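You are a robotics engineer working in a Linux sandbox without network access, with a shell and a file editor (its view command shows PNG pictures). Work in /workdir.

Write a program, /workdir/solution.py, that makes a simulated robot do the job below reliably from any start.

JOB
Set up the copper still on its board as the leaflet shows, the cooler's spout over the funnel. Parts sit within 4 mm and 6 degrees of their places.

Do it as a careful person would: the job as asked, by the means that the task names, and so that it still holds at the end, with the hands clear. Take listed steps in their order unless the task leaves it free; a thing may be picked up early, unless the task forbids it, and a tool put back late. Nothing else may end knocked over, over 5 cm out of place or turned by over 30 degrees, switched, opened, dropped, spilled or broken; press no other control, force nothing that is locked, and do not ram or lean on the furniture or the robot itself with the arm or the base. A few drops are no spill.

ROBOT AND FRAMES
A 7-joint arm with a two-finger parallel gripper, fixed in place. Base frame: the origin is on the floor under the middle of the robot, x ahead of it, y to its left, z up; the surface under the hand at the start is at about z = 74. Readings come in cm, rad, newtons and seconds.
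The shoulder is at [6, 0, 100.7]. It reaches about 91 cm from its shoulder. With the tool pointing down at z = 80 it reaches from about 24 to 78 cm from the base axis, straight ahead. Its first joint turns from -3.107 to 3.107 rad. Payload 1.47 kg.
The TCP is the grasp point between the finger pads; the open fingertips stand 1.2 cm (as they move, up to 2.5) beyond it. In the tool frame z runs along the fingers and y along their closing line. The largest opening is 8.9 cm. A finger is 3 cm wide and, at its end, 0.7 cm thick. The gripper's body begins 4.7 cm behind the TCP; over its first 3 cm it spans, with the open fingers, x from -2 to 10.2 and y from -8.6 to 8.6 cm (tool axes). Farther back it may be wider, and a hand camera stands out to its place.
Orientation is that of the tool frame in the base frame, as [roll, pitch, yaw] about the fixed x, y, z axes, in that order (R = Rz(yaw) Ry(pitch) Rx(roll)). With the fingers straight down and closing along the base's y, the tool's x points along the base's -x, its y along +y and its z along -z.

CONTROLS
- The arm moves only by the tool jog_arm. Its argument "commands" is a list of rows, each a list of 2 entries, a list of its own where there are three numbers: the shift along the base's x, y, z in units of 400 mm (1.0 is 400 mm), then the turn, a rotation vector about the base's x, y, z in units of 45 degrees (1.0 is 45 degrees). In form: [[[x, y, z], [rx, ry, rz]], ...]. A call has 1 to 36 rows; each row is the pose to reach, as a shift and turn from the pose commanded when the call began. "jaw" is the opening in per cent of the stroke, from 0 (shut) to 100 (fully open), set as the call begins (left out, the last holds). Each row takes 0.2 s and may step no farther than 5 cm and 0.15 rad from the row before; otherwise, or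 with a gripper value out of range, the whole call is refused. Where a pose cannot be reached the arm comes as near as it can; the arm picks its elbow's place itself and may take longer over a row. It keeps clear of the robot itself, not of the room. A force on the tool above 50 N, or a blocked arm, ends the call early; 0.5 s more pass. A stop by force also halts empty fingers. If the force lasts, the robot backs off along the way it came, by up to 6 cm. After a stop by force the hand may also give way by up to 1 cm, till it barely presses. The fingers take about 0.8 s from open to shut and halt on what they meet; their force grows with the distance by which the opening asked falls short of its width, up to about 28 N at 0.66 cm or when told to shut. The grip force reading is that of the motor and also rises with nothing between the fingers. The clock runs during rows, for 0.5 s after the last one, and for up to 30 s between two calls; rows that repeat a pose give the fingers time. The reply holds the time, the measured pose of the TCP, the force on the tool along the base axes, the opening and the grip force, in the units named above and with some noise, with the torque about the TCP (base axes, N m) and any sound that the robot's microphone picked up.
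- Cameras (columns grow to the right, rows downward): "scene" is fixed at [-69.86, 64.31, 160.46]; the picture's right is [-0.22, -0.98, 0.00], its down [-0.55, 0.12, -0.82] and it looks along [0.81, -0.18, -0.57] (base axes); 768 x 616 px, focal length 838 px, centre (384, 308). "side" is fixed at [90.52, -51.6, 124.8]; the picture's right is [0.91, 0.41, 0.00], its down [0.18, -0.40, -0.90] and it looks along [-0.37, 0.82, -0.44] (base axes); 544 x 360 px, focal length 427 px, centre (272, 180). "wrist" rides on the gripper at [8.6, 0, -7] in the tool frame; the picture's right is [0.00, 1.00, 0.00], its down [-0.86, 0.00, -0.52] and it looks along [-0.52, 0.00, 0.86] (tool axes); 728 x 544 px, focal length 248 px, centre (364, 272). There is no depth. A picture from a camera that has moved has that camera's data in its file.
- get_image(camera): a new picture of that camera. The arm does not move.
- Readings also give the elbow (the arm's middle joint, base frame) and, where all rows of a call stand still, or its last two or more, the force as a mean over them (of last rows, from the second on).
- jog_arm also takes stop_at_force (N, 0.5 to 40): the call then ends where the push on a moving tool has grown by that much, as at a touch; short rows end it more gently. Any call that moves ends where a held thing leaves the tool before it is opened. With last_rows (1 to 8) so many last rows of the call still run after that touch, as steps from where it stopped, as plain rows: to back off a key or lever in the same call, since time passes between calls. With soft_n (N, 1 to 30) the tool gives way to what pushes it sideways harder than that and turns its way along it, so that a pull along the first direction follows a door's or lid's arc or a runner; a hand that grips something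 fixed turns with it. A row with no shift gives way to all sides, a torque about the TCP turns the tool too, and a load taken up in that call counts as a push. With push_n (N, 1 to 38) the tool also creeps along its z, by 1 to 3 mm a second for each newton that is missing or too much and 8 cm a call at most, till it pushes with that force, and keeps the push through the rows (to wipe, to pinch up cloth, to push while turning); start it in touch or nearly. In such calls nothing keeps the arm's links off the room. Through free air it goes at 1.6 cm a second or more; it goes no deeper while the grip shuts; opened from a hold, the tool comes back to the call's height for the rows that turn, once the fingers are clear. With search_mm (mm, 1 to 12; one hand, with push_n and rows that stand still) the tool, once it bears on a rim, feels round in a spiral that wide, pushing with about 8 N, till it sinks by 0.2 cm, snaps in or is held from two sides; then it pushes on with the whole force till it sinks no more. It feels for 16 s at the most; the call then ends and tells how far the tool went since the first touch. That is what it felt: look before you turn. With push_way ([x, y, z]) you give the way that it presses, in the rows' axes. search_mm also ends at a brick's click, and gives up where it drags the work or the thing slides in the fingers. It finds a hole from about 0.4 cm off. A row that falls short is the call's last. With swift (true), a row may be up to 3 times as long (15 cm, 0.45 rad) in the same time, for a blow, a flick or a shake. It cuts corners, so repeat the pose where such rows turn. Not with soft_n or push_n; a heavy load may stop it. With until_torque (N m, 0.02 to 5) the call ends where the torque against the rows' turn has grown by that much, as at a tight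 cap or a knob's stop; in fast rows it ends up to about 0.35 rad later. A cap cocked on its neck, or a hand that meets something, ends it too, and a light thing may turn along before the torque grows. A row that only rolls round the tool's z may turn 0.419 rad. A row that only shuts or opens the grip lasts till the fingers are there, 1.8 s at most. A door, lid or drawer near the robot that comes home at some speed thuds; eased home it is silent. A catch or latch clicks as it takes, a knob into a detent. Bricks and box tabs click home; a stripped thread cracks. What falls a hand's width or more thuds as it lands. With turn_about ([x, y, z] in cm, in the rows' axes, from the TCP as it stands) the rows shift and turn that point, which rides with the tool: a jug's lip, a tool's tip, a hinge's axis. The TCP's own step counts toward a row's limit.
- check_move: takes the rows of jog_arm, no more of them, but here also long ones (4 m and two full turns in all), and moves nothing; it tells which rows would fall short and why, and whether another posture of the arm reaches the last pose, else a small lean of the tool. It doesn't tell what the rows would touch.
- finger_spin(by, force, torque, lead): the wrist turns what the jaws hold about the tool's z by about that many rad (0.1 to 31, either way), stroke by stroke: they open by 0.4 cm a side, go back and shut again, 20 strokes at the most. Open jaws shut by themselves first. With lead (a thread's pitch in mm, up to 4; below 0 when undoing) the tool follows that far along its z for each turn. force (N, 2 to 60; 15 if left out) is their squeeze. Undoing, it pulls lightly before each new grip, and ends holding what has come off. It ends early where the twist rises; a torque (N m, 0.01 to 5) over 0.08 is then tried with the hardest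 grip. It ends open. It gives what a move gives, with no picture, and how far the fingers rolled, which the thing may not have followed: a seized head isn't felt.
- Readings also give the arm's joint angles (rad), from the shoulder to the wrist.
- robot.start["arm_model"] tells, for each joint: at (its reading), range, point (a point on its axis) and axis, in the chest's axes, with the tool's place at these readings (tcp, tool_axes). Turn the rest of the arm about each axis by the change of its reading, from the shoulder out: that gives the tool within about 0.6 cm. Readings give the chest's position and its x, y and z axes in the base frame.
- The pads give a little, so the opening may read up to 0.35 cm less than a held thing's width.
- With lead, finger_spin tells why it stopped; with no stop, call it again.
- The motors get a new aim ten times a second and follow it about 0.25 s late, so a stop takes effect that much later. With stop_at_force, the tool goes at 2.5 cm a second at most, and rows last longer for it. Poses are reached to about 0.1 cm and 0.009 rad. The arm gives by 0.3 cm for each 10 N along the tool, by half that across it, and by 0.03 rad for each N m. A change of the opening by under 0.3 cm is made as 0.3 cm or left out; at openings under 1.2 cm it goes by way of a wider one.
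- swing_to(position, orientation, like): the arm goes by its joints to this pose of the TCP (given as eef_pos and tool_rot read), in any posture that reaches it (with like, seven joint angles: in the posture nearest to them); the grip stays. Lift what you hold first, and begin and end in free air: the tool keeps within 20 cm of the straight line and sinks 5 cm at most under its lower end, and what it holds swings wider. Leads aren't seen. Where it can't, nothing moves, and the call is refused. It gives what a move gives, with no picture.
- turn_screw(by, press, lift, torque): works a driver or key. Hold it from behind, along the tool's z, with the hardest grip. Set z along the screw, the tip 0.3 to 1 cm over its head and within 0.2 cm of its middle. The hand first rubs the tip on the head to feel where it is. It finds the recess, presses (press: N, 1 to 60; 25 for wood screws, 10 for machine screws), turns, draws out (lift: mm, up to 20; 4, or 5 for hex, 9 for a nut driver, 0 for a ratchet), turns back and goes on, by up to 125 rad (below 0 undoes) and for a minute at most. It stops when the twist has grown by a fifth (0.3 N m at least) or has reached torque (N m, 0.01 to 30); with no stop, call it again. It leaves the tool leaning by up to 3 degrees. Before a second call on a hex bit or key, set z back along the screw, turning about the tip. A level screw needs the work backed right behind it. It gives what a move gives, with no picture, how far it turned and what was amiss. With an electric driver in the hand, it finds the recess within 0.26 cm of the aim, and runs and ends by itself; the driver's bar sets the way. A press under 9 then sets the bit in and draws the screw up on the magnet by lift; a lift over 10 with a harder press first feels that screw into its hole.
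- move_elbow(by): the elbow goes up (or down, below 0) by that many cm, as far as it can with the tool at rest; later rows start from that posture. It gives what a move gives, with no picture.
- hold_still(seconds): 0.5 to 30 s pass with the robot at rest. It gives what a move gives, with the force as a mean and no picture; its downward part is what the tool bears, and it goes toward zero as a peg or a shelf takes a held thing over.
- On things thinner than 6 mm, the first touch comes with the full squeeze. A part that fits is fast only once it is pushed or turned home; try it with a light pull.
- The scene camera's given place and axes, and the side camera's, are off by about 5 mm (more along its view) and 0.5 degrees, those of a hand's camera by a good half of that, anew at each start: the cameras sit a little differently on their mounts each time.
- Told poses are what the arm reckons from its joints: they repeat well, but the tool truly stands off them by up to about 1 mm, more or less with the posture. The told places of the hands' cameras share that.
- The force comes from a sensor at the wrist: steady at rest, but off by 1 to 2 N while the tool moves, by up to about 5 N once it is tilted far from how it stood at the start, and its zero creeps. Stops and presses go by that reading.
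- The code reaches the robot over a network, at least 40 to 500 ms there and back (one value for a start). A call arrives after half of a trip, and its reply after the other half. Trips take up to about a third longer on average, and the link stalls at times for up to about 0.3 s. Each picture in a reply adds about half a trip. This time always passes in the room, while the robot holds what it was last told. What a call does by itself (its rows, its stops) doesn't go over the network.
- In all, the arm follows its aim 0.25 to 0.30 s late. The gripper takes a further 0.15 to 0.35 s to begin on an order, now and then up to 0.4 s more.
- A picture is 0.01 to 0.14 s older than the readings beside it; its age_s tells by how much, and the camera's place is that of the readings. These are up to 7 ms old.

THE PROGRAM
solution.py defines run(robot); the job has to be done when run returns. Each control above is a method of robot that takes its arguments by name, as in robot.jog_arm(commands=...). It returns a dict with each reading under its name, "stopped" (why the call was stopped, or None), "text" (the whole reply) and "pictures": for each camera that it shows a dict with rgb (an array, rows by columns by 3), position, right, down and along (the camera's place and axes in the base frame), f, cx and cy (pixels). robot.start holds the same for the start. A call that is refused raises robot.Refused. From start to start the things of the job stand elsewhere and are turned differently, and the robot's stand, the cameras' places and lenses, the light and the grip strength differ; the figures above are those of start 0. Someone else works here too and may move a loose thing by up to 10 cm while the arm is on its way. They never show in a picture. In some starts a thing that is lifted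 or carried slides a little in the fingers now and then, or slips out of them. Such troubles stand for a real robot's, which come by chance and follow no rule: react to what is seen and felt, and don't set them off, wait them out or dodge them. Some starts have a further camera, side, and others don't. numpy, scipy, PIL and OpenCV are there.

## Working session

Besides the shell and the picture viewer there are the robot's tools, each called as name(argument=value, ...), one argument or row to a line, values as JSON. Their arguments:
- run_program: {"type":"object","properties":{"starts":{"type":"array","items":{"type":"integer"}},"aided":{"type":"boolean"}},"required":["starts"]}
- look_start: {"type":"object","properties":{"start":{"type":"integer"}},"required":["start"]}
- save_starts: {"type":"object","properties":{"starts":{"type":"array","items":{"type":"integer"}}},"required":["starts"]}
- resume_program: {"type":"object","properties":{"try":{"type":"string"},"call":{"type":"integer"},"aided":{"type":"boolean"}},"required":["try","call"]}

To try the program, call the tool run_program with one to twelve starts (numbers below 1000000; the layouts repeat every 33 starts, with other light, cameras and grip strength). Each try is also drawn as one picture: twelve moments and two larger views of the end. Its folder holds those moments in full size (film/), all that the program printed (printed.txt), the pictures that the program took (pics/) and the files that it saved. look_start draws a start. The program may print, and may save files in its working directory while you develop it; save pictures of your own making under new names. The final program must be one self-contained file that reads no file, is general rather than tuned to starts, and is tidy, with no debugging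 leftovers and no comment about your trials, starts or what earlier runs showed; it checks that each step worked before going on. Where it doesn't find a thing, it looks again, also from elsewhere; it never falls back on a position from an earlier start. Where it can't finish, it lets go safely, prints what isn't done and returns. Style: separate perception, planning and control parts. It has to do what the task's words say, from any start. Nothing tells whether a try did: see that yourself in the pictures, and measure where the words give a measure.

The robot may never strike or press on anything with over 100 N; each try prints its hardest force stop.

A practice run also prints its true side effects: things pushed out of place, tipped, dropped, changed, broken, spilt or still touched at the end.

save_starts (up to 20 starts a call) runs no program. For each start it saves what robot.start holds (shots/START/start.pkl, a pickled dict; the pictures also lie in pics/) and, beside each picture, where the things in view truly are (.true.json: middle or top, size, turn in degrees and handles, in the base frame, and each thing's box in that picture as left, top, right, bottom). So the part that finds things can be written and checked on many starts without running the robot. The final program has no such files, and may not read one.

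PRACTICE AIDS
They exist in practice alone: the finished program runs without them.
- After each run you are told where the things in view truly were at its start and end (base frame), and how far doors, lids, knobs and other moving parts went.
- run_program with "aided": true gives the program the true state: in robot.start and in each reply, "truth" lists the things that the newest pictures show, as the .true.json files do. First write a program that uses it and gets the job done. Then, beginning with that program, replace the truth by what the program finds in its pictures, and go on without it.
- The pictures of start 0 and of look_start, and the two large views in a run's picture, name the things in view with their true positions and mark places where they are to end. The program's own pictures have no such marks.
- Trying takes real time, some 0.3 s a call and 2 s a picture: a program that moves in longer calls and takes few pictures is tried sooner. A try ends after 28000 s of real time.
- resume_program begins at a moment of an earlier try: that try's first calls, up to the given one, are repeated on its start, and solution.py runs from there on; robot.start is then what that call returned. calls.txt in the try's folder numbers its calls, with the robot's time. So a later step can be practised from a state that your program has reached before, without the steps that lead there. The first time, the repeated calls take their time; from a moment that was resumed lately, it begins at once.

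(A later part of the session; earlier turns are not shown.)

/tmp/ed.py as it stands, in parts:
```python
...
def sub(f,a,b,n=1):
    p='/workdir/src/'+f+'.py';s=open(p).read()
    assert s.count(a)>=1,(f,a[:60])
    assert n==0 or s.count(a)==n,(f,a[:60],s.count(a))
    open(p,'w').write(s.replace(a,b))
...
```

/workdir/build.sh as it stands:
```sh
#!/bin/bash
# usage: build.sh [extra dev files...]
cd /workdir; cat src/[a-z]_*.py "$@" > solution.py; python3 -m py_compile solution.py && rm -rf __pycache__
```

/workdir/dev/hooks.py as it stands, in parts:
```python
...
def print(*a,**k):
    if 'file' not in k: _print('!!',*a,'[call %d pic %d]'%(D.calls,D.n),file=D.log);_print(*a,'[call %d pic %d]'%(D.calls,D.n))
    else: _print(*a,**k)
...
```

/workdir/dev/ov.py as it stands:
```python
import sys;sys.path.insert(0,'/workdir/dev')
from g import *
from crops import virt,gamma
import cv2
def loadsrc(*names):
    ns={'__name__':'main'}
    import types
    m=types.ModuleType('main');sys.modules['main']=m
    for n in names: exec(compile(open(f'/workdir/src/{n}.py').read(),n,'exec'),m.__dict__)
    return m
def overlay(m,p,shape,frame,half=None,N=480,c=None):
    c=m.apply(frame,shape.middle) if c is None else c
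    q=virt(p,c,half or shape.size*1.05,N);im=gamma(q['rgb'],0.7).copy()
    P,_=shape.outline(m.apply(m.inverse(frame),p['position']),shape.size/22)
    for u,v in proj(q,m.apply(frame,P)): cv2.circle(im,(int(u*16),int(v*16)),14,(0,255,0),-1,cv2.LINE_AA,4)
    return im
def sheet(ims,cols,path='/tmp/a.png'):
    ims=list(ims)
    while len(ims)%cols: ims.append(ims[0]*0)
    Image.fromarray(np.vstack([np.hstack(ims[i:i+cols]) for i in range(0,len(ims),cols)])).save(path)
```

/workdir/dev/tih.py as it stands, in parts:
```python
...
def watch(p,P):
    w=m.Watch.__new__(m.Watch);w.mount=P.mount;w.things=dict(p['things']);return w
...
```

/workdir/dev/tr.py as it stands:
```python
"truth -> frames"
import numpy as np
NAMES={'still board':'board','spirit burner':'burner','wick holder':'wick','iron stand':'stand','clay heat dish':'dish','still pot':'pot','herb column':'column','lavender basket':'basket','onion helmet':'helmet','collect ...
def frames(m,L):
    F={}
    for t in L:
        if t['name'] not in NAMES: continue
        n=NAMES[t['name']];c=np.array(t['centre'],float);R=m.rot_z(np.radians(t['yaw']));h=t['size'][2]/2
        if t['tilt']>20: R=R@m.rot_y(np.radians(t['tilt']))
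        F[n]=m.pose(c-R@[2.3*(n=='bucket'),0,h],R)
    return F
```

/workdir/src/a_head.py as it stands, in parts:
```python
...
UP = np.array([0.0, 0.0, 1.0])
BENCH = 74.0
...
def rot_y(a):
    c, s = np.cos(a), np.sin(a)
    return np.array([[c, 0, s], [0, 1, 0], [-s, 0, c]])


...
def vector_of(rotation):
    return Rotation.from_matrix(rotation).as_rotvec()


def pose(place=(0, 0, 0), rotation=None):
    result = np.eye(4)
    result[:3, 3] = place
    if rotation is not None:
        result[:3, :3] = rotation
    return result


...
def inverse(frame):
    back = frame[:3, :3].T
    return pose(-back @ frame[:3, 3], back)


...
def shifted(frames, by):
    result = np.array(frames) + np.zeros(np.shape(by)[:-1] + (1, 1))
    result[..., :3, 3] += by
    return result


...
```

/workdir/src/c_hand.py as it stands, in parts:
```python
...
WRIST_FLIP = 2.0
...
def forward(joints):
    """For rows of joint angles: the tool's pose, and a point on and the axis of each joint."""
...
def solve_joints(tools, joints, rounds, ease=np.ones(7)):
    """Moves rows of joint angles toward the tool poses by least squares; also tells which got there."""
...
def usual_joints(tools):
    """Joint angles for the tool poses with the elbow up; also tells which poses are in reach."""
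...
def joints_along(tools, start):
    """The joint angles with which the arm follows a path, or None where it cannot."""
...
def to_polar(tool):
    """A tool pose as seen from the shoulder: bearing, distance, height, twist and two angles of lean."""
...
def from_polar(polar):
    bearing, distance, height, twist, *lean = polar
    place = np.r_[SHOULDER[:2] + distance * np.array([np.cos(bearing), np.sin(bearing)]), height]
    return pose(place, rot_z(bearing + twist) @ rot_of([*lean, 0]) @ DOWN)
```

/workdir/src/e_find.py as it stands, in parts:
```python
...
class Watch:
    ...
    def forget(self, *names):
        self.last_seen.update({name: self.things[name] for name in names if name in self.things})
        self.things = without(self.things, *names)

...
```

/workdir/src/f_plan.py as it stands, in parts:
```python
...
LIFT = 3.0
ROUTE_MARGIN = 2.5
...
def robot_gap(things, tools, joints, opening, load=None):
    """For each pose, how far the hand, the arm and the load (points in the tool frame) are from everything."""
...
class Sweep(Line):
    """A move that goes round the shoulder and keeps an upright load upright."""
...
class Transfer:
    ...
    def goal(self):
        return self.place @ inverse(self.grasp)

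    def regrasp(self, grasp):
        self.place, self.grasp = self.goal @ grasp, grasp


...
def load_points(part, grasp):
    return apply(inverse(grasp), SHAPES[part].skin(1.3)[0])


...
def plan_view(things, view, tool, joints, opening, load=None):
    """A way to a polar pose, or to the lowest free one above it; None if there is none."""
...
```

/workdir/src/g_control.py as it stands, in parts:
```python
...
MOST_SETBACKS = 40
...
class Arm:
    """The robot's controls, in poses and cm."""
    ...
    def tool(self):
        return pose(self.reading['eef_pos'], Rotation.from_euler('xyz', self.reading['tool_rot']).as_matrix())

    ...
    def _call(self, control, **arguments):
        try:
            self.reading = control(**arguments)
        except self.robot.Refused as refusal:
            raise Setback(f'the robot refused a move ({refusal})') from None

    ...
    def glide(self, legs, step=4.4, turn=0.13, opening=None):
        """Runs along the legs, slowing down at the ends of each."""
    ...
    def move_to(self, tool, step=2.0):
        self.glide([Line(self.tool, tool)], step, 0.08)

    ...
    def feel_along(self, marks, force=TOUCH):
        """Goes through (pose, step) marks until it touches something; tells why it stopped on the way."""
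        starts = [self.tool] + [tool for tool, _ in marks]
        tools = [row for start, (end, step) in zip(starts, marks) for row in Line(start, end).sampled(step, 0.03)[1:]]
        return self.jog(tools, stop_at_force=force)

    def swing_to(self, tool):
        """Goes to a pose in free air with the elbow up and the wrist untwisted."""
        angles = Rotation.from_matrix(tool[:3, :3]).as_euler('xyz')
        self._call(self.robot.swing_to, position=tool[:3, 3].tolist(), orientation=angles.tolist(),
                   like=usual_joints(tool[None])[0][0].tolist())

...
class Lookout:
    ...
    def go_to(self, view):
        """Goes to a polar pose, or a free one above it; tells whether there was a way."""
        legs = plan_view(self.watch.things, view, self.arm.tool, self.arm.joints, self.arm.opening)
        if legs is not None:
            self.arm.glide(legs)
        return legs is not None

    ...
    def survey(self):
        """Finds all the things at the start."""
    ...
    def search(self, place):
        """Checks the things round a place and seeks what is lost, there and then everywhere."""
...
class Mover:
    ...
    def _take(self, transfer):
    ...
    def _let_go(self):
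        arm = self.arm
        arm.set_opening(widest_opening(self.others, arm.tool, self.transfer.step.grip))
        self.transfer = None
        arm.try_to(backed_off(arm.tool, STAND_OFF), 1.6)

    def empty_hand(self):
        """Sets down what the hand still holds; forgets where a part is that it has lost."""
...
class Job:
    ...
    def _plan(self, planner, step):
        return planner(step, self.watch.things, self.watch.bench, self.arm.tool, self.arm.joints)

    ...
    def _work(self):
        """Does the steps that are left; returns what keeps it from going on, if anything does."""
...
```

```bash
cd /workdir; grep -n "== \|!!" runs/021_start169/log.txt | head -40; awk '/== pipe/{f=1} f' runs/021_start169/log.txt | head -70 | cut -c1-220
```

```text
49:== burner call 18 193s tilt 20 [ 0.24 51.15 77.63  0.02 -0.   -0.35] [ 0.39 75.97 79.2   0.11 -0.   -0.35] q3 -0.7
64:== wick call 29 253s tilt 10 [ 0.45 55.55 78.17 -0.45  0.   -0.17] [ 0.39 74.88 82.55  0.11  0.   -0.17] q3 -0.5
71:!! Setback: the fingers missed the wick. [call 35 pic 12]
82:== wick ASIDE call 47 339s tilt 90 [ 0.6  59.71 77.31 -1.95 -0.    0.01] [ 0.5  54.96 77.29  0.79  0.    0.31] q3 -1.0
83:!! aside wick [call 47 pic 18]
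101:!! misfit wick 3.56 [call 64 pic 24]
102:== wick ASIDE call 64 415s tilt 45 [ 0.5  53.81 77.63 -2.75 -0.2   0.39] [ 0.6  57.54 77.24  1.75 -0.   -0.79] q3 -1.0
103:!! aside wick [call 64 pic 24]
117:== wick call 76 461s tilt 10 [ 0.64 56.42 78.17 -0.38  0.   -0.17] [ 0.39 74.88 82.55  0.11  0.   -0.17] q3 0.3
132:== stand call 87 496s tilt 10 [ 1.06 68.8  82.09  0.   -0.05 -0.17] [ 0.42 71.51 83.66  1.14 -0.05 -0.17] q3 0.1
147:== dish call 98 547s tilt 27 [ 1.12 60.4  77.49  0.45  0.47 -0.  ] [ 0.32 71.97 86.3  -0.61  0.47  0.  ] q3 0.3
154:!! Setback: the arm did not get through (stopped in row 5: the held thing left the tool; the commanded pose is now the measured one). [call 104 pic 34]
160:== dish call 111 580s tilt 27 [ 1.12 60.58 77.5   0.45  0.47  0.  ] [ 0.32 71.97 86.3  -0.61  0.47  0.  ] q3 0.1
178:== pot call 125 627s tilt 20 [ 1.13 39.51 83.52 -0.09 -0.   -0.35] [ 0.39 75.69 93.3   0.11  0.   -0.35] q3 0.2
193:== column call 136 676s tilt 20 [ 0.78 49.71 79.4   0.01  0.   -0.35] [ 0.39 75.15 96.38  0.11  0.   -0.35] q3 0.2
208:== basket call 147 724s tilt 38 [ 0.09 43.11 80.45 -0.09  0.   -0.66] [ 0.39 75.53 99.02  0.11  0.   -0.66] q3 0.2
223:== helmet call 158 764s tilt 30 [ 0.31 59.24 82.96 -0.05  0.   -0.52] [  0.39  75.69 104.54   0.11   0.    -0.52] q3 0.3
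238:== flask call 169 795s tilt 0 [ 0.58 47.3  80.75 -0.06  0.   -0.  ] [ 0.78 70.6  82.32 -0.01  0.   -0.  ] q3 0.3
253:== funnel call 180 830s tilt 10 [ 0.36 37.02 77.81  0.43 -0.   -0.17] [ 0.77 69.5  83.49 -0.01  0.   -0.17] q3 0.3
269:== pedestal call 192 884s tilt 38 [ 0.19 85.37 82.82  0.07 -0.   -0.66] [ 0.65 70.9  84.42  0.12  0.   -0.66] q3 0.3
284:== bucket call 203 929s tilt 5 [ 0.11 68.58 82.88  0.21  0.08  0.  ] [ 0.68 67.05 93.09 -2.01  0.08  0.  ] q3 0.3
303:== coil call 220 988s tilt 20 [-0.01 55.76 85.91  0.01  0.   -0.35] [ 0.65 70.71 97.19  0.11  0.   -0.35] q3 0.7
318:== pipe call 231 1042s tilt 47 [-0.04 77.74 84.96  0.77  0.28 -0.77] [  0.52  72.77 106.25  -1.38   0.28  -0.77] q3 0.6
334:== thermometer call 242 1092s tilt 38 [ 0.95 51.5  78.17  0.1  -0.   -0.66] [  0.39  75.56 108.89  -0.15   0.    -0.66] q3 -0.7
340:!! Setback: there is no free way for the thermometer. [call 247 pic 75]
345:!! Setback: the robot refused a move (it found no way there; nothing moved). [call 252 pic 75]
348:!! Setback: the robot refused a move (it found no way there; nothing moved). [call 255 pic 75]
351:!! Setback: the robot refused a move (it found no way there; nothing moved). [call 258 pic 75]
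354:!! Setback: the robot refused a move (it found no way there; nothing moved). [call 261 pic 75]
357:!! Setback: the robot refused a move (it found no way there; nothing moved). [call 264 pic 75]
360:!! Setback: the robot refused a move (it found no way there; nothing moved). [call 267 pic 75]
363:!! Setback: the robot refused a move (it found no way there; nothing moved). [call 270 pic 75]
366:!! Setback: the robot refused a move (it found no way there; nothing moved). [call 273 pic 75]
369:!! Setback: the robot refused a move (it found no way there; nothing moved). [call 276 pic 75]
372:!! Setback: the robot refused a move (it found no way there; nothing moved). [call 279 pic 75]
375:!! Setback: the robot refused a move (it found no way there; nothing moved). [call 282 pic 75]
378:!! Setback: the robot refused a move (it found no way there; nothing moved). [call 285 pic 75]
381:!! Setback: the robot refused a move (it found no way there; nothing moved). [call 288 pic 75]
384:!! Setback: the robot refused a move (it found no way there; nothing moved). [call 291 pic 75]
387:!! Setback: the robot refused a move (it found no way there; nothing moved). [call 294 pic 75]
== pipe call 231 1042s tilt 47 [-0.04 77.74 84.96  0.77  0.28 -0.77] [  0.52  72.77 106.25  -1.38   0.28  -0.77] q3 0.6
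  call 232 jog_arm {'jaw': 40.5} -> [81.27 -7.37 89.65] F [0.4 0.2 0.6] open 3.6 0.0  q [-0.58  1.17  0.7   0.82  0.19  1.1  -1.13]
 [pic 71 call 233 1050s]
  follow pipe sc 1.08 sup 0.85 n 189 moved [-0.02  0.02  0.  ] 0.3deg err [-0.05  0.09 -0.06] lean 0.0/0 dyaw 0.2
  call 234 jog_arm {'stop_at_force': 4.0} -> [83.65 -2.79 85.  ] F [0.  0.  0.7] open 3.6 0.1 
  call 235 jog_arm {'jaw': 0.0} -> [83.65 -2.79 85.01] F [0.  0.2 1. ] open 1.22 26.3  q [-0.45  1.31  0.69  0.68  0.18  1.06 -1.11]
 [pic 72 call 238 1070s]
  in_hand pipe sc 0.73 sup 0.73 n 102 moved [-0.04 -0.05  0.  ] 0.4deg err [-0.05 -0.03  0.02] lean 0.5/0 dyaw 0.2
  settle helmet sc 0.72 sup 0.72 n 65 moved [ 0.02 -0.02  0.  ] 0.0deg err [-0.02 -0.01 -0.03] lean 0.0/0
  settle coil sc 0.00 sup 0.00 n 0 moved [0. 0. 0.] 0.0deg err [-0.09  0.06 -0.02] lean 0.0/0
  call 239 jog_arm {'stop_at_force': 3.0} -> [ 69.21  36.08 106.3 ] F [0.3 0.  1.1] open 1.22 25.9 stopped in row 19: the force on the tool changed by as much 
  touch short 0.02 [ 0.05 -0.04  0.02]
  call 240 jog_arm {'jaw': 40.5} -> [ 69.21  36.08 106.3 ] F [0.6 0.2 0.4] open 3.64 0.1  q [ 1.1   0.79 -0.7   1.06 -0.32  1.08  1.63]
 [pic 73 call 242 1088s]
  at_seat pipe sc 0.97 sup 0.81 n 187 moved [-0. -0.  0.] 0.4deg err [-0.11 -0.02 -0.07] lean 0.0/0 dyaw 0.3
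  PLACED pipe misfit 0.15 [ 0.02 -0.22 -0.  ] TRUE [-0.08 -0.19  0.05] 0
== thermometer call 242 1092s tilt 38 [ 0.95 51.5  78.17  0.1  -0.   -0.66] [  0.39  75.56 108.89  -0.15   0.    -0.66] q3 -0.7
  call 243 jog_arm {'jaw': 63.1} -> [33.74 38.2  83.77] F [ 0.4 -0.2  0.9] open 5.64 0.1  q [ 3.03 -0.25 -2.03  2.71  0.37 -0.38 -0.53]
 [pic 74 call 244 1101s]
  follow thermometer sc 1.14 sup 0.94 n 103 moved [-0.04 -0.01  0.  ] 0.0deg err [-0.11 -0.08  0.05] lean 0.0/0
  call 245 jog_arm {'stop_at_force': 4.0} -> [35.76 41.99 78.16] F [0.3 0.  0.9] open 5.64 0.0 
  call 246 jog_arm {'jaw': 0.0} -> [35.81 41.97 78.15] F [ 0.2 -0.1  0.6] open 3.16 26.1  q [ 3.06 -1.15 -1.8   2.36  0.97 -0.96 -1.6 ]
!! Setback: there is no free way for the thermometer. [call 247 pic 75]
  call 248 jog_arm {'jaw': 0.0} -> [35.79 41.94 81.12] F [ 0.2 -0.1  0.5] open 3.16 26.3  q [ 3.03 -1.07 -1.73  2.35  1.09 -0.94 -1.64]
  call 249 jog_arm {'stop_at_force': 8.0} -> [35.8  42.   99.06] F [ 0.3 -0.1  0.3] open 3.16 25.9 
  call 250 jog_arm {'stop_at_force': 8.0} -> [ 35.8   41.89 117.06] F [0.4 0.3 1.1] open 3.16 25.5 
  call 251 jog_arm {'stop_at_force': 8.0} -> [ 35.91  41.88 117.82] F [ 0.7 -0.1  0.9] open 3.16 25.8  out of reach, approached as far as the arm can: row 3 (row 3: joint 1 at its end (1 is at the shoulder); short by 0.7
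!! Setback: the robot refused a move (it found no way there; nothing moved). [call 252 pic 75]
  call 253 jog_arm {'jaw': 0.0} -> [ 35.86  41.91 117.83] F [0.3 0.1 0.5] open 3.16 25.4  q [ 3.06 -0.48 -1.52  1.33  2.39 -1.18 -2.74]
  call 254 jog_arm {'stop_at_force': 8.0} -> [ 35.78  41.84 118.36] F [0.  0.1 0.6] open 3.16 25.6  out of reach, approached as far as the arm can: row 2 (row 2: joint 1 at its end (1 is at the shoulder); short by 0.4 cm
!! Setback: the robot refused a move (it found no way there; nothing moved). [call 255 pic 75]
  call 256 jog_arm {'jaw': 0.0} -> [ 35.88  41.81 118.37] F [0.1 0.1 0.3] open 3.16 25.8  q [ 3.05 -0.46 -1.54  1.31  2.43 -1.17 -2.77]
  call 257 jog_arm {'stop_at_force': 8.0} -> [ 35.91  41.72 118.85] F [ 0.3 -0.1  0.5] open 3.16 25.9  out of reach, approached as far as the arm can: row 2 (row 2: joint 1 at its end (1 is at the shoulder); short by 0.4
!! Setback: the robot refused a move (it found no way there; nothing moved). [call 258 pic 75]
  call 259 jog_arm {'jaw': 0.0} -> [ 35.9   41.73 118.84] F [ 0.1 -0.1  0.3] open 3.16 26.1  q [ 3.07 -0.46 -1.55  1.29  2.42 -1.19 -2.77]
  call 260 jog_arm {'stop_at_force': 8.0} -> [ 35.98  41.63 119.4 ] F [ 0.2 -0.1  0.5] open 3.16 26.0  out of reach, approached as far as the arm can: row 2 (row 2: joint 1 at its end (1 is at the shoulder); short by 0.4
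!! Setback: the robot refused a move (it found no way there; nothing moved). [call 261 pic 75]
  call 262 jog_arm {'jaw': 0.0} -> [ 35.97  41.64 119.41] F [0.2 0.  0.5] open 3.16 26.4  q [ 3.06 -0.46 -1.54  1.28  2.42 -1.19 -2.77]
  call 263 jog_arm {'stop_at_force': 8.0} -> [ 36.03  41.56 119.96] F [ 0.3 -0.1  0.5] open 3.16 26.3  out of reach, approached as far as the arm can: row 2 (row 2: joint 1 at its end (1 is at the shoulder); short by 0.4
!! Setback: the robot refused a move (it found no way there; nothing moved). [call 264 pic 75]
  call 265 jog_arm {'jaw': 0.0} -> [ 36.02  41.58 119.94] F [0.2 0.2 0.4] open 3.16 25.8  q [ 3.06 -0.46 -1.53  1.26  2.42 -1.2  -2.77]
  call 266 jog_arm {'stop_at_force': 8.0} -> [ 36.01  41.47 120.46] F [0.3 0.  0.6] open 3.16 25.9  out of reach, approached as far as the arm can: row 2 (row 2: joint 1 at its end (1 is at the shoulder); short by 0.4 cm
!! Setback: the robot refused a move (it found no way there; nothing moved). [call 267 pic 75]
  call 268 jog_arm {'jaw': 0.0} -> [ 36.03  41.46 120.45] F [0.3 0.2 0.6] open 3.16 25.8  q [ 3.05 -0.45 -1.52  1.26  2.42 -1.2  -2.77]
  call 269 jog_arm {'stop_at_force': 8.0} -> [ 36.1   41.37 120.98] F [0.4 0.  0.3] open 3.16 25.8  out of reach, approached as far as the arm can: row 2 (row 2: joint 1 at its end (1 is at the shoulder); short by 0.4 cm
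!! Setback: the robot refused a move (it found no way there; nothing moved). [call 270 pic 75]
  call 271 jog_arm {'jaw': 0.0} -> [ 36.1   41.37 120.98] F [0.3 0.  0.4] open 3.16 26.0  q [ 3.05 -0.44 -1.54  1.25  2.45 -1.19 -2.8 ]
  call 272 jog_arm {'stop_at_force': 8.0} -> [ 36.19  41.3  121.48] F [0.2 0.1 0.4] open 3.16 25.9  out of reach, approached as far as the arm can: row 2 (row 2: joint 1 at its end (1 is at the shoulder); short by 0.4 cm
!! Setback: the robot refused a move (it found no way there; nothing moved). [call 273 pic 75]
  call 274 jog_arm {'jaw': 0.0} -> [ 36.17  41.3  121.48] F [0.3 0.1 0.3] open 3.16 25.7  q [ 3.07 -0.45 -1.55  1.22  2.44 -1.22 -2.8 ]
  call 275 jog_arm {'stop_at_force': 8.0} -> [ 36.12  41.19 122.1 ] F [0.2 0.  0.4] open 3.16 25.8  out of reach, approached as far as the arm can: row 2 (row 2: joint 1 at its end (1 is at the shoulder); short by 0.4 cm
!! Setback: the robot refused a move (it found no way there; nothing moved). [call 276 pic 75]
  call 277 jog_arm {'jaw': 0.0} -> [ 36.12  41.19 122.08] F [ 0.4 -0.1  0.3] open 3.16 26.0  q [ 3.06 -0.44 -1.54  1.21  2.44 -1.22 -2.79]
  call 278 jog_arm {'stop_at_force': 8.0} -> [ 36.25  41.12 122.63] F [0.1 0.3 0.4] open 3.16 25.7  out of reach, approached as far as the arm can: row 2 (row 2: joint 1 at its end (1 is at the shoulder); short by 0.4 cm
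!! Setback: the robot refused a move (it found no way there; nothing moved). [call 279 pic 75]
  call 280 jog_arm {'jaw': 0.0} -> [ 36.2   41.13 122.66] F [0.3 0.1 0.5] open 3.16 25.4  q [ 3.08 -0.44 -1.54  1.19  2.43 -1.23 -2.8 ]
  call 281 jog_arm {'stop_at_force': 8.0} -> [ 36.26  41.03 123.3 ] F [0.  0.1 0.6] open 3.16 25.8  out of reach, approached as far as the arm can: row 2 (row 2: joint 1 at its end (1 is at the shoulder); short by 0.4 cm
!! Setback: the robot refused a move (it found no way there; nothing moved). [call 282 pic 75]
  call 283 jog_arm {'jaw': 0.0} -> [ 36.24  41.04 123.27] F [0.  0.2 0.4] open 3.16 25.4  q [ 3.06 -0.42 -1.56  1.18  2.47 -1.21 -2.82]
  call 284 jog_arm {'stop_at_force': 8.0} -> [ 36.27  40.82 123.9 ] F [0.1 0.2 0.4] open 3.16 26.0  out of reach, approached as far as the arm can: row 2 (row 2: joint 1 at its end (1 is at the shoulder); short by 0.4 cm
!! Setback: the robot refused a move (it found no way there; nothing moved). [call 285 pic 75]
  call 286 jog_arm {'jaw': 0.0} -> [ 36.29  40.83 123.88] F [0.2 0.3 0.5] open 3.16 26.0  q [ 3.07 -0.41 -1.56  1.16  2.47 -1.22 -2.82]
  call 287 jog_arm {'stop_at_force': 8.0} -> [ 36.32  40.76 124.39] F [0.1 0.1 0.4] open 3.16 26.2  out of reach, approached as far as the arm can: row 2 (row 2: joint 1 at its end (1 is at the shoulder); short by 0.4 cm
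!! Setback: the robot refused a move (it found no way there; nothing moved). [call 288 pic 75]
  call 289 jog_arm {'jaw': 0.0} -> [ 36.33  40.76 124.37] F [0.2 0.1 0.5] open 3.16 26.4  q [ 3.06 -0.41 -1.55  1.15  2.47 -1.22 -2.82]
  call 290 jog_arm {'stop_at_force': 8.0} -> [ 36.46  40.63 124.95] F [0.2 0.3 0.5] open 3.16 26.2  out of reach, approached as far as the arm can: row 2 (row 2: joint 1 at its end (1 is at the shoulder); short by 0.4 cm
!! Setback: the robot refused a move (it found no way there; nothing moved). [call 291 pic 75]
  call 292 jog_arm {'jaw': 0.0} -> [ 36.39  40.66 124.95] F [0.  0.3 0.5] open 3.16 25.4  q [ 3.07 -0.42 -1.54  1.13  2.46 -1.23 -2.83]
  call 293 jog_arm {'stop_at_force': 8.0} -> [ 36.46  40.53 125.42] F [0.2 0.2 0.8] open 3.16 26.2  out of reach, approached as far as the arm can: row 2 (row 2: joint 1 at its end (1 is at the shoulder); short by 0.4 cm
!! Setback: the robot refused a move (it found no way there; nothing moved). [call 294 pic 75]
```

```bash
cd /workdir; sed -n 228,250p runs/021_start169/calls.txt | cut -c1-200; cat dev/extra.py dev/cfg.py dev/tplan.py dev/t2.py
```

```text
228 659.4 s jog_arm
229 660.8 s jog_arm
230 662.8 s jog_arm
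231 662.9 s get_image
232 670.6 s jog_arm
233 670.7 s get_image
234 675.8 s jog_arm
235 677.2 s jog_arm
236 679.0 s jog_arm
237 685.5 s jog_arm
238 685.6 s get_image
239 691.0 s jog_arm
240 692.4 s jog_arm
241 694.4 s jog_arm
242 694.5 s get_image
243 703.8 s jog_arm
244 703.9 s get_image
245 708.5 s jog_arm
246 709.9 s jog_arm
247 711.8 s jog_arm
248 714.1 s jog_arm
249 722.3 s jog_arm
250 730.1 s jog_arm
# STOP_AFTER / DROPS (start-independent list of (part, height)) test hooks
_ns=Job._next_step
if 'STOP_AFTER' in globals():
    Job._next_step=lambda j:(lambda s:s if s and STEPS.index(s)<=STEPS.index(STEP_OF[STOP_AFTER]) else None)(_ns(j));Job._inspect=lambda j:None
if 'DROPS' in globals():
    _dl=Mover._deliver;_rng=np.random.default_rng();_todo=None
    def _dl2(s):
        global _todo
        if _todo is None: _todo=list(DROPS[int(os.getcwd().split('start')[-1])%len(DROPS)])
        tr=s.transfer;n=tr.step.part
        if n in _todo and tr.step.spot is None:
            _todo.remove(n);a=s.arm
            way=plan_route(s.others,a.tool,shifted(tr.place,tr.step.rise*UP),a.joints,a.opening,load_points(n,tr.grasp))
            T=[leg.at(x) for leg in way[0] for x in eased(leg.count(3.2,.11))];k=min(int(_rng.integers(4,10)),len(T)-3)
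            a.jog(T[:k-2]);a.jog(T[k-2:k+2],min(a.opening+1.2,8.8));a.set_opening(0)
            print('DROP',n,'from',(T[k]@inverse(tr.grasp))[:3,3]);raise Setback('test drop')
        _dl(s)
    Mover._deliver=_dl2
ORDER=[('thermometer','funnel','wick','basket','helmet','flask','burner','column','coil','pipe'),('funnel','thermometer','coil','pot','dish','bucket','pedestal','stand','basket','pipe')]
import sys,time;sys.path.insert(0,'/workdir/dev')
from ov import *
from tr import frames
np.set_printoptions(suppress=True,linewidth=200,precision=2)
m=loadsrc('a_head','b_shapes','c_hand','d_see','e_find','f_plan')
import os;ONLY=os.environ.get("ONLY")
for s in map(int,sys.argv[1:]):
    F=frames(m,truth(s).values());F['cradle']=F['pipe'].copy()
    for n in F:
        if m.lean_of(F[n])>0.1: F[n]=m.pose([*F[n][:2,3],74])
    pts=np.array([f[:3,3] for f in F.values()]);bench=m.outline_of((pts[:,None]+m.circle(6,0,8)).reshape(-1,3))
    b=F['board'];az=m.heading(b[:3,3]-m.SHOULDER);tool=m.from_polar([az,48,106,0,0,-.5]);q=m.usual_joints(tool[None])[0][0]
    out=[];T0=time.time()
    def do(tr):
        global tool,q
        F[tr.step.part]=tr.goal;tool=m.backed_off(tr.place,7);q=m.usual_joints(tool[None])[0][0]
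        th=np.degrees(np.arccos(-tr.grasp[2,2]))*(1 if tr.grasp[2,0]>-1e-6 else -1)
        if abs(th)>1 or tr.step.spot is not None: out.append('%s%s:%d'%(tr.step.part[:4],'-ASIDE' if tr.step.spot is not None else '',round(th)))
    for st in m.STEPS[::-1] if not ONLY else []:
        tr=m.plan_early(st,F,bench,tool,q) if st.part in F else None
        if tr: do(tr)
    out.append('(%d)'%(time.time()-T0))
    for st in m.STEPS:
        if ONLY and st.part not in ONLY: F[st.part]=b@m.pose(st.place);continue
        if st.part not in F: out.append(st.part+':absent');F[st.part]=b@m.pose(st.place);continue
        for _ in range(4):
            tr=m.plan_next(st,F,bench,tool,q)
            if tr is None: out.append(st.part+':FAIL');F[st.part]=b@m.pose(st.place);break
            do(tr)
            if tr.step.part==st.part and tr.step.spot is None: break
    print(s,round(time.time()-T0),' '.join(out),flush=True)
from data import *
import time
m=loadsrc('a_head','b_shapes','c_hand','d_see','e_find')
def derr(n,f,T):
    if n=='cradle': n='pipe'
    if n not in T: return -1
    t=T[n];return round(float(np.linalg.norm(m.apply(f,[2.3*(n=='bucket'),0,t['size'][2]/2])-t['centre'])),1)
V='-v' in sys.argv
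def log(w,n,b):
    global t
    L=sorted(getattr(w,"last",[]),key=lambda x:-x.score);w.last=[]
    if b.frame is None: print('  ',n,'none');return
    e=derr(n,b.frame,T);rival=[x for x in L if np.linalg.norm(m.apply(x.frame,m.SHAPES[n].middle)-m.apply(b.frame,m.SHAPES[n].middle))>3][:1]
    if V or b.score<.45 or e>1.2 or m.lean_of(b.frame)>.1 or (rival and rival[0].score>b.score-.2) or time.time()-t>25:
        print('  %-11s %.0fs'%(n,time.time()-t),' | '.join('%.2f s%.2f c%.2f k%.2f e%s l%.0f'%(x.score,x.support,x.colour,getattr(x,'coarse',0),derr(n,x.frame,T),np.degrees(m.lean_of(x.frame))) for x in [b]+[x for x in L if x is not b][:1]+rival))
    t=time.time()
_fa=m.Watch._fits_at
def fa(w,*a):
    r=_fa(w,*a);w.last=getattr(w,'last',[])+r;return r
m.Watch._fits_at=fa
_si=m.Watch._sight
def si(w,n,*a):
    r=_si(w,n,*a);log(w,n,r);return r
m.Watch._sight=si
for r in RUNS:
    if not any(a in r for a in sys.argv[1:]): continue
    st,mt,P,F,T=survey(m,r);t0=t=time.time();print(r[-11:])
    w=m.Watch(np.eye(4),st['pictures']['wrist']);w.mount=mt
    az=m.heading(F['board'][:3,3]-m.SHOULDER);mid=m.SHOULDER+55*np.array([np.cos(az),np.sin(az),0])
    w.find_all(P,mid)
    print(' ->','%.0fs'%(time.time()-t0),'missing',w.missing,'bad',{n:derr(n,f,T) for n,f in w.things.items() if derr(n,f,T)>.35},mt.error[:3],np.degrees(mt.error[3:]),' '.join('%s%.0f'%(n[:3],100*v) for n,v in w.certainty.items()),flush=True)
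    ims=[]
    for p in P[:6]:
        im=gamma(p.rgb,.8).copy()
        for n,f in w.things.items():
            for u,v in p.project(m.visible_edges(p,m.SHAPES[n],f)[0]): cv2.circle(im,(int(u),int(v)),int(n=='leaflet')*2,(0,255,0),-1)
        for u,v in p.project(np.c_[(o:=np.vstack([m.along_outline(w.bench,2),m.along_outline(w.field,1)])),0*o[:,0]+74]).clip(-9,999): cv2.circle(im,(int(u),int(v)),1,(255,255,0),-1)
        ims.append(im)
    sheet(ims[:4],2,'/tmp/%s.png'%r.split('/')[-1])
```

```bash
cd /workdir; cp -r src dev/src_bak5; cat > /tmp/x_elbow.py <<'EOF'

def run(robot):
    np.set_printoptions(suppress=True,linewidth=200,precision=2)
    a=Arm(robot)
    def show(w): print(w,a.reading['t'],a.tool[:3,3],a.joints,a.reading['elbow'],a.reading['stopped'],a.reading['text'][:160].replace('\n',' | '))
    show('start');print(usual_joints(a.tool[None]))
    a._call(robot.move_elbow,by=20);show('elbow+20')
    a._call(robot.move_elbow,by=20);show('elbow+20')
    a.move_to(shifted(a.tool,6*UP));show('up')
    a._call(robot.move_elbow,by=-3);show('elbow-3')
    try: a.swing_to(a.tool);show('swing')
    except Setback as e: print(e)
    g=from_polar([0.95,45,112,0,0,-.66]);a.glide([Sweep(a.tool,g)]);show('sweep')
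    a._call(robot.move_elbow,by=20);show('elbow+20')
    g=from_polar([0.5,36,112,0,0,-.66]);a.glide([Sweep(a.tool,g)]);show('sweep')
    a._call(robot.move_elbow,by=20);show('elbow+20')
    g=from_polar([1.1,36,112,0,0,-.66]);a.glide([Sweep(a.tool,g)]);show('sweep')
    try: a.swing_to(a.tool);show('swing')
    except Setback as e: print(e)
    g=from_polar([0.3,33,112,0,0,0]);a.glide([Sweep(a.tool,g)]);show('sweep')
    a._call(robot.move_elbow,by=20);show('elbow+20')
    try: a.swing_to(a.tool);show('swing')
    except Setback as e: print(e)
EOF
./build.sh /tmp/x_elbow.py; ls runs | tail -3
```

```text
021_start157
021_start164
021_start169
```

resume_program(
  try="021_start169",
  call=242,
  aided=true,
)

```text
start 169: the program ran to its end; ended at 718 s after 14 calls; force stops 0; side effects: none; picture: runs/022_start169/film.png
truly, at the start (base frame, cm): still board middle [67.4, 38.1, 75.1], turned 134.0 degrees; spirit burner middle [55.5, 12.2, 76.1], turned 146.0 degrees; wick holder middle [56.9, 24.4, 75.7], turned -149.0 degrees; iron stand middle [43.6, 58.0, 77.9], turned -74.0 degrees; clay heat dish middle [25.7, 54.5, 75.0], turned -43.0 degrees; still pot middle [22.8, 36.0, 78.2], turned 52.0 degrees; herb column middle [42.1, 35.3, 76.9], turned 175.0 degrees; lavender basket middle [49.3, 3.7, 77.0], turned 150.0 degrees; onion helmet middle [62.6, 18.3, 77.7], turned 136.0 degrees; collecting flask middle [45.6, 26.0, 76.8], turned 78.0 degrees; enamel funnel middle [41.5, 13.8, 75.9], turned 31.0 degrees; cooler pedestal middle [90.0, 16.5, 78.6], turned 129.0 degrees; cooler bucket middle [71.3, 10.0, 78.3], turned -131.0 degrees; cooling coil middle [62.3, -0.4, 79.8], turned -19.0 degrees; swan neck pipe middle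 [83.6, -2.7, 80.1], turned -135.0 degrees; dial thermometer middle [36.1, 42.3, 75.7], turned -150.0 degrees
truly, at the end (base frame, cm): still board middle [67.4, 38.1, 75.1], turned 134.0 degrees; spirit burner middle [76.0, 29.1, 77.7], turned 160.0 degrees; wick holder middle [76.0, 29.1, 80.1], turned -27.0 degrees; iron stand middle [76.0, 29.2, 79.5], turned -47.0 degrees; clay heat dish middle [76.0, 29.1, 83.8], turned -148.0 degrees; still pot middle [76.1, 29.1, 88.0], turned 21.0 degrees; herb column middle [76.1, 29.1, 93.9], turned 154.0 degrees; lavender basket middle [76.2, 29.2, 95.6], turned -180.0 degrees; onion helmet middle [76.1, 29.2, 99.3], turned 150.0 degrees; collecting flask middle [56.6, 49.4, 78.4], turned 92.0 degrees; enamel funnel middle [56.6, 49.5, 81.6], turned 20.0 degrees; cooler pedestal middle [62.6, 43.2, 80.2], turned 158.0 degrees; cooler bucket middle [61.0, 44.8, 88.5], turned 135.0 degrees; cooling coil middle [62.7, 43.3, 91.1], turned 25.0 degrees; swan neck pipe middle [69.5, 36.2, 101.4], turned 133.0 degrees; dial thermometer middle [36.1, 42.3, 75.7], turned -150.0 degrees
1.12 -0.57 -0.15  2.4  -0.15  0.65  0.11] [1.7, -10.72, 128.09] None t: 706.1 | eef_pos: [32.14, 36.52, 111.93] | tool_rot: [-3.136, -0.658, 0.946] | force: [0.3, 0.0, 0.8] | wrist_torque: [-0.06, 0.07, 0.02] | opening: 3.64 | grasp_force: 0
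elbow+20 707.0 [ 32.16  36.54 111.96] [ 1.12 -0.57 -0.14  2.4  -0.15  0.66  0.11] [1.7, -10.72, 128.09] None t: 707.0 | eef_pos: [32.16, 36.54, 111.96] | tool_rot: [-3.136, -0.658, 0.946] | force: [0.4, 0.0, 0.9] | wrist_torque: [-0.05, 0.08, 0.04] | opening: 3.64 | grasp_force: 0
sweep 709.1 [ 37.62  17.23 111.99] [ 0.78 -0.94 -0.2   2.58 -0.31  0.83  0.24] [-7.91, -15.18, 122.19] None t: 709.1 | eef_pos: [37.62, 17.23, 111.99] | tool_rot: [3.138, -0.663, 0.501] | force: [0.3, 0.0, 0.8] | wrist_torque: [-0.04, 0.08, 0.02] | opening: 3.64 | grasp_force: 0.
elbow+20 710.0 [ 37.59  17.3  112.01] [ 0.78 -0.94 -0.19  2.58 -0.3   0.84  0.24] [-7.88, -15.1, 122.18] None t: 710.0 | eef_pos: [37.59, 17.3, 112.01] | tool_rot: [3.136, -0.663, 0.503] | force: [0.4, 0.1, 0.8] | wrist_torque: [-0.05, 0.1, 0.01] | opening: 3.64 | grasp_force: 0.1 | 
sweep 712.1 [ 22.3   32.1  112.03] [ 1.2  -0.92 -0.07  2.59 -0.11  0.81  0.09] [-1.01, -18.9, 122.69] None t: 712.1 | eef_pos: [22.3, 32.1, 112.03] | tool_rot: [-3.141, -0.662, 1.1] | force: [0.4, -0.2, 0.7] | wrist_torque: [-0.03, 0.07, 0.05] | opening: 3.64 | grasp_force: 0.1 | 
swing 713.0 [ 22.3   32.06 112.04] [ 1.08 -0.92  0.01  2.59  0.02  0.81 -0.01] [-3.48, -17.72, 122.7] None t: 713.0 | eef_pos: [22.3, 32.06, 112.04] | tool_rot: [-3.14, -0.663, 1.096] | force: [0.1, 0.0, 0.9] | wrist_torque: [-0.06, 0.04, 0.01] | opening: 3.64 | grasp_force: 0.1
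sweep 715.6 [ 37.6    9.76 111.97] [ 0.67 -0.5  -0.27  2.05 -0.12  1.57  0.13] [-0.69, -7.11, 128.79] None t: 715.6 | eef_pos: [37.6, 9.76, 111.97] | tool_rot: [-3.136, 0.002, 0.304] | force: [0.5, -0.2, 0.6] | wrist_torque: [0.01, 0.06, 0.03] | opening: 3.64 | grasp_force: 0.2 | 
elbow+20 716.6 [ 37.58   9.81 111.97] [ 0.67 -0.5  -0.26  2.05 -0.12  1.57  0.13] [-0.69, -7.11, 128.79] None t: 716.6 | eef_pos: [37.58, 9.81, 111.97] | tool_rot: [-3.136, 0.0, 0.306] | force: [0.3, -0.1, 0.6] | wrist_torque: [0.0, 0.05, 0.03] | opening: 3.64 | grasp_force: 0.2 | jo
swing 717.8 [ 37.6    9.8  111.95] [ 0.29 -0.48  0.01  2.06  0.01  1.57 -0.01] [-2.41, -2.5, 129.09] None t: 717.8 | eef_pos: [37.6, 9.8, 111.95] | tool_rot: [-3.136, 0.002, 0.306] | force: [0.4, -0.2, 0.8] | wrist_torque: [0.02, 0.07, 0.02] | opening: 3.64 | grasp_force: 0.1 | j
```

```bash
cd /workdir; cut -c1-130 runs/022_start169/printed.txt
```

```text
start 694.5 [ 64.69  38.64 110.98] [ 1.19  0.73 -0.71  1.01 -0.34  1.22  1.63] [17.58, 19.6, 119.9] None taken
(array([[ 0.83,  0.64, -0.02,  0.98, -0.81,  1.35,  1.8 ]]), array([ True]))
elbow+20 695.6 [ 64.69  38.62 111.  ] [ 1.1   0.69 -0.52  1.   -0.48  1.25  1.69] [18.41, 18.49, 120.49] None t: 695.6 | eef_pos: 
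elbow+20 696.5 [ 64.69  38.63 110.98] [ 1.1   0.69 -0.52  1.   -0.48  1.25  1.69] [18.41, 18.49, 120.49] None t: 696.5 | eef_pos: 
up 698.3 [ 64.7   38.61 116.91] [ 1.    0.81 -0.5   0.62 -0.41  1.46  1.55] [21.09, 19.21, 117.71] None t: 698.3 | eef_pos: [64.7,
elbow-3 700.0 [ 64.64  38.72 116.92] [ 1.2   1.02 -1.4   0.63  0.4   1.45  1.32] [19.88, 21.79, 115.4] None t: 700.0 | eef_pos: [6
swing 702.3 [ 64.67  38.76 116.95] [ 0.86  0.79 -0.06  0.59 -0.76  1.53  1.62] [22.3, 18.32, 117.6] None t: 702.3 | eef_pos: [64.6
sweep 706.1 [ 32.14  36.52 111.93] [ 1.12 -0.57 -0.15  2.4  -0.15  0.65  0.11] [1.7, -10.72, 128.09] None t: 706.1 | eef_pos: [32.
elbow+20 707.0 [ 32.16  36.54 111.96] [ 1.12 -0.57 -0.14  2.4  -0.15  0.66  0.11] [1.7, -10.72, 128.09] None t: 707.0 | eef_pos: [
sweep 709.1 [ 37.62  17.23 111.99] [ 0.78 -0.94 -0.2   2.58 -0.31  0.83  0.24] [-7.91, -15.18, 122.19] None t: 709.1 | eef_pos: [3
elbow+20 710.0 [ 37.59  17.3  112.01] [ 0.78 -0.94 -0.19  2.58 -0.3   0.84  0.24] [-7.88, -15.1, 122.18] None t: 710.0 | eef_pos: 
sweep 712.1 [ 22.3   32.1  112.03] [ 1.2  -0.92 -0.07  2.59 -0.11  0.81  0.09] [-1.01, -18.9, 122.69] None t: 712.1 | eef_pos: [22
swing 713.0 [ 22.3   32.06 112.04] [ 1.08 -0.92  0.01  2.59  0.02  0.81 -0.01] [-3.48, -17.72, 122.7] None t: 713.0 | eef_pos: [22
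sweep 715.6 [ 37.6    9.76 111.97] [ 0.67 -0.5  -0.27  2.05 -0.12  1.57  0.13] [-0.69, -7.11, 128.79] None t: 715.6 | eef_pos: [37
elbow+20 716.6 [ 37.58   9.81 111.97] [ 0.67 -0.5  -0.26  2.05 -0.12  1.57  0.13] [-0.69, -7.11, 128.79] None t: 716.6 | eef_pos: 
swing 717.8 [ 37.6    9.8  111.95] [ 0.29 -0.48  0.01  2.06  0.01  1.57 -0.01] [-2.41, -2.5, 129.09] None t: 717.8 | eef_pos: [37.
```

```bash
cd /workdir/dev; cat ed.py; cat > /tmp/e1.py <<'EOF'
import sys;sys.path.insert(0,'/workdir/dev')
from ed import sub,cut
sub('c_hand','''def joints_along(tools, start):
    """The joint angles with which the arm follows a path, or None where it cannot."""
    track = [np.asarray(start, float)[None]]
    for tool in tools:
        joints, reached = solve_joints(tool[None], track[-1], 12)
        if not reached[0] or np.abs(joints - track[-1]).max() > 0.5 or abs(joints[0, 4]) > WRIST_FLIP:
            return None
''','''def joints_along(tools, start):
    """The joint angles with which the arm follows a path; None where it cannot, or would twist itself up."""
    track = [np.asarray(start, float)[None]]
    limits = np.maximum(MOST_TWIST, np.abs(track[0][0, [2, 4]]) + 0.1)
    for tool in tools:
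        joints, reached = solve_joints(tool[None], track[-1], 12)
        if not reached[0] or np.abs(joints - track[-1]).max() > 0.5 or (np.abs(joints[0, [2, 4]]) > limits).any():
            return None
''')
sub('c_hand','WRIST_FLIP = 2.0\n','MOST_TWIST = np.array([1.4, 2.0])\n')
sub('f_plan','''def open_width(grip, spare):''','''def plan_straightening(things, tool, joints, opening, load=None):
    """Postures, short free ways apart, that bring the elbow up while the tool stays where it is."""
    postures = [joints]
    least = min(robot_gap(things, tool[None], joints[None], opening, load)[0] - 0.5, 1.5)
    while abs(postures[-1][2]) > 0.15 and least > 0.4:
        guess = postures[-1] - np.clip(postures[-1], -0.25, 0.25) * (np.arange(7) == 2)
        posture, reached = solve_joints(tool[None], guess[None], 16, np.arange(7) != 2)
        track = np.linspace(postures[-1], posture[0], 5)
        if (not reached[0] or np.abs(track[-1] - track[0]).max() > 0.7 or abs(track[-1, 4]) > max(1.3, abs(track[0, 4]))
                or robot_gap(things, forward(track)[0], track, opening, load).min() < least):
            break
        postures.append(posture[0])
    return postures[1:]


def plan_unwinding(things, goal, joints, opening, load=None):
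    """Postures on the joints' straight way to the usual posture at a pose; none if that way is not free."""
    track = np.linspace(joints, usual_joints(goal[None])[0][0], 41)
    return track[4::4] if robot_gap(things, forward(track)[0], track, opening, load).min() > ROUTE_MARGIN else []


def open_width(grip, spare):''')
sub('g_control','''    def swing_to(self, tool):
        """Goes to a pose in free air with the elbow up and the wrist untwisted."""
        angles = Rotation.from_matrix(tool[:3, :3]).as_euler('xyz')
        self._call(self.robot.swing_to, position=tool[:3, 3].tolist(), orientation=angles.tolist(),
                   like=usual_joints(tool[None])[0][0].tolist())
''','''    def swing_to(self, tool, posture=None):
        """Goes by its joints to a pose in free air, in this posture or else in the usual one."""
        posture = usual_joints(tool[None])[0][0] if posture is None else posture
        angles = Rotation.from_matrix(tool[:3, :3]).as_euler('xyz')
        self._call(self.robot.swing_to, position=tool[:3, 3].tolist(), orientation=angles.tolist(), like=posture.tolist())
''')
sub('g_control','''            if self.arm.twisted:
                self.untwist()
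            if self.go_to(view):''','''            self.straighten()
            if self.go_to(view):''')
sub('g_control','''    def untwist(self, things=None, load=None):
        """Brings the arm into its usual posture, high over everything."""
        arm = self.arm
''','''    def straighten(self, things=None, load=None):
        """Brings the elbow back up where it has wandered: on the spot if there is room, else high over everything."""
        arm, tool = self.arm, self.arm.tool
        if abs(arm.joints[2]) > 0.35:
            for posture in plan_straightening(things or self.watch.things, tool, arm.joints, arm.opening, load):
                arm.swing_to(tool, posture)
        if arm.twisted:
            self.untwist(things, load)

    def untwist(self, things=None, load=None):
        """Brings the arm into its usual posture, high over everything."""
        arm, things = self.arm, things or self.watch.things
''')
sub('g_control','''        legs = plan_view(things or self.watch.things, high,''','''        legs = plan_view(things, high,''')
sub('g_control','''        arm.swing_to(from_polar(high))

''','''        self._swing_to(from_polar(high), things, load)

    def _swing_to(self, goal, things, load=None):
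        """Swings into the usual posture at a pose: at once, or where that is refused, bit by bit."""
        arm = self.arm
        try:
            arm.swing_to(goal)
        except Setback:
            for posture in plan_unwinding(things, goal, arm.joints, arm.opening, load):
                arm.swing_to(forward(posture[None])[0][0], posture)

''')
sub('g_control','''        arm.swing_to(from_polar([self.bearing, 48, BENCH + 33, 0, 0, -0.5]))''','''        self._swing_to(from_polar([self.bearing, 48, BENCH + 33, 0, 0, -0.5]), watch.things)''')
sub('g_control','''            if arm.twisted:
                self.lookout.untwist(self.others, load_points(self.transfer.step.part, self.transfer.grasp))
''','''            self.lookout.straighten(self.others, load_points(self.transfer.step.part, self.transfer.grasp))
''')
sub('g_control','''    def _plan(self, planner, step):
''','''    def _plan(self, planner, step):
        self.lookout.straighten()
''')
sub('g_control','''            if self.arm.twisted:
                self.lookout.untwist()
            transfer = self._plan(plan_next, step)''','''            transfer = self._plan(plan_next, step)''')
sub('g_control','''            transfer.regrasp(inverse(frame) @ arm.tool)
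''','''            off = inverse(pick) @ arm.tool
            transfer.regrasp(transfer.grasp @ pose(off[:3, 3] * [1, 0, 1], rot_y(vector_of(off[:3, :3])[1])))
''')
sub('g_control','''    def _take(self, transfer):
''','''    def _take(self, transfer):
        """Closes on the part, which the pads then centre and square between them, and lifts it."""
''')
sub('g_control','''            arm.move_to(shifted(arm.tool, LIFT * UP))

''','''            arm.move_to(shifted(arm.tool, LIFT * UP))

    def put_down(self):
        """Lowers a part that cannot be carried anywhere till something bears it, and lets go."""
        if self.holding:
            self.arm.feel_along([(shifted(self.arm.tool, (BENCH - self.arm.tool[2, 3]) * UP), 0.5)], 3.0)
            self.watch.forget(self.transfer.step.part)
            self._let_go()

''')
sub('g_control','''        trouble, obstacle = None, 'too much went wrong'
        for _ in range(MOST_SETBACKS):
            try:
                if self.watch.bench is None:
                    self.lookout.survey()
                elif trouble is not None:
                    self.mover.empty_hand()
                    self.lookout.search(trouble)
                obstacle = self._work()
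                break
            except Setback as setback:
                print(f'Setback: {setback}.')
                trouble = self.arm.tool[:3, 3] if setback.place is None else setback.place
        self._finish(obstacle)

    def _finish(self, obstacle):
        try:
            self.mover.empty_hand()
            self.lookout.go_to(np.array([to_polar(self.arm.tool)[0], 36, BENCH + 44, 0, 0, -0.3]))
        except Setback as setback:
            print(f'The hand could not be taken clear: {setback}.')
''','''        trouble, obstacle, setbacks = None, 'too much went wrong', []
        while len(setbacks) < MOST_SETBACKS and setbacks[-MOST_REPEATS:] != setbacks[-1:] * MOST_REPEATS or not setbacks:
            try:
                if self.watch.bench is None:
                    self.lookout.survey()
                elif trouble is not None:
                    self.mover.empty_hand()
                    self.lookout.search(trouble)
                obstacle = self._work()
                break
            except Setback as setback:
                print(f'Setback: {setback}.')
                setbacks.append(str(setback))
                trouble = self.arm.tool[:3, 3] if setback.place is None else setback.place
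        self._finish(obstacle)

    def _finish(self, obstacle):
        """Leaves the hand empty and clear, and tells what is not done."""
        for action in (self.mover.empty_hand, self.mover.put_down, self.lookout.withdraw):
            try:
                action()
            except Setback as setback:
                print(f'While taking the hand clear: {setback}.')
''')
sub('g_control','''MOST_SETBACKS = 40
''','''MOST_SETBACKS = 40
MOST_REPEATS = 8
''')
sub('g_control','''    def photos_from(self, views):''','''    def withdraw(self):
        self.go_to(np.array([to_polar(self.arm.tool)[0], 36, BENCH + 44, 0, 0, -0.3]))

    def photos_from(self, views):''')
EOF
python3 /tmp/e1.py; cd ..; ./build.sh dev/hooks.py
```

```text
import re
def sub(f,a,b,n=1):
    p='/workdir/src/'+f+'.py';s=open(p).read()
    assert s.count(a)>=1,(f,a[:60])
    assert n==0 or s.count(a)==n,(f,a[:60],s.count(a))
    open(p,'w').write(s.replace(a,b))
def cut(f,a,b,new=''):
    "replace from the start of a up to (not incl.) b"
    p='/workdir/src/'+f+'.py';s=open(p).read();i=s.index(a);j=s.index(b,i) if b else len(s)
    open(p,'w').write(s[:i]+new+s[j:]);return s[i:j]
```

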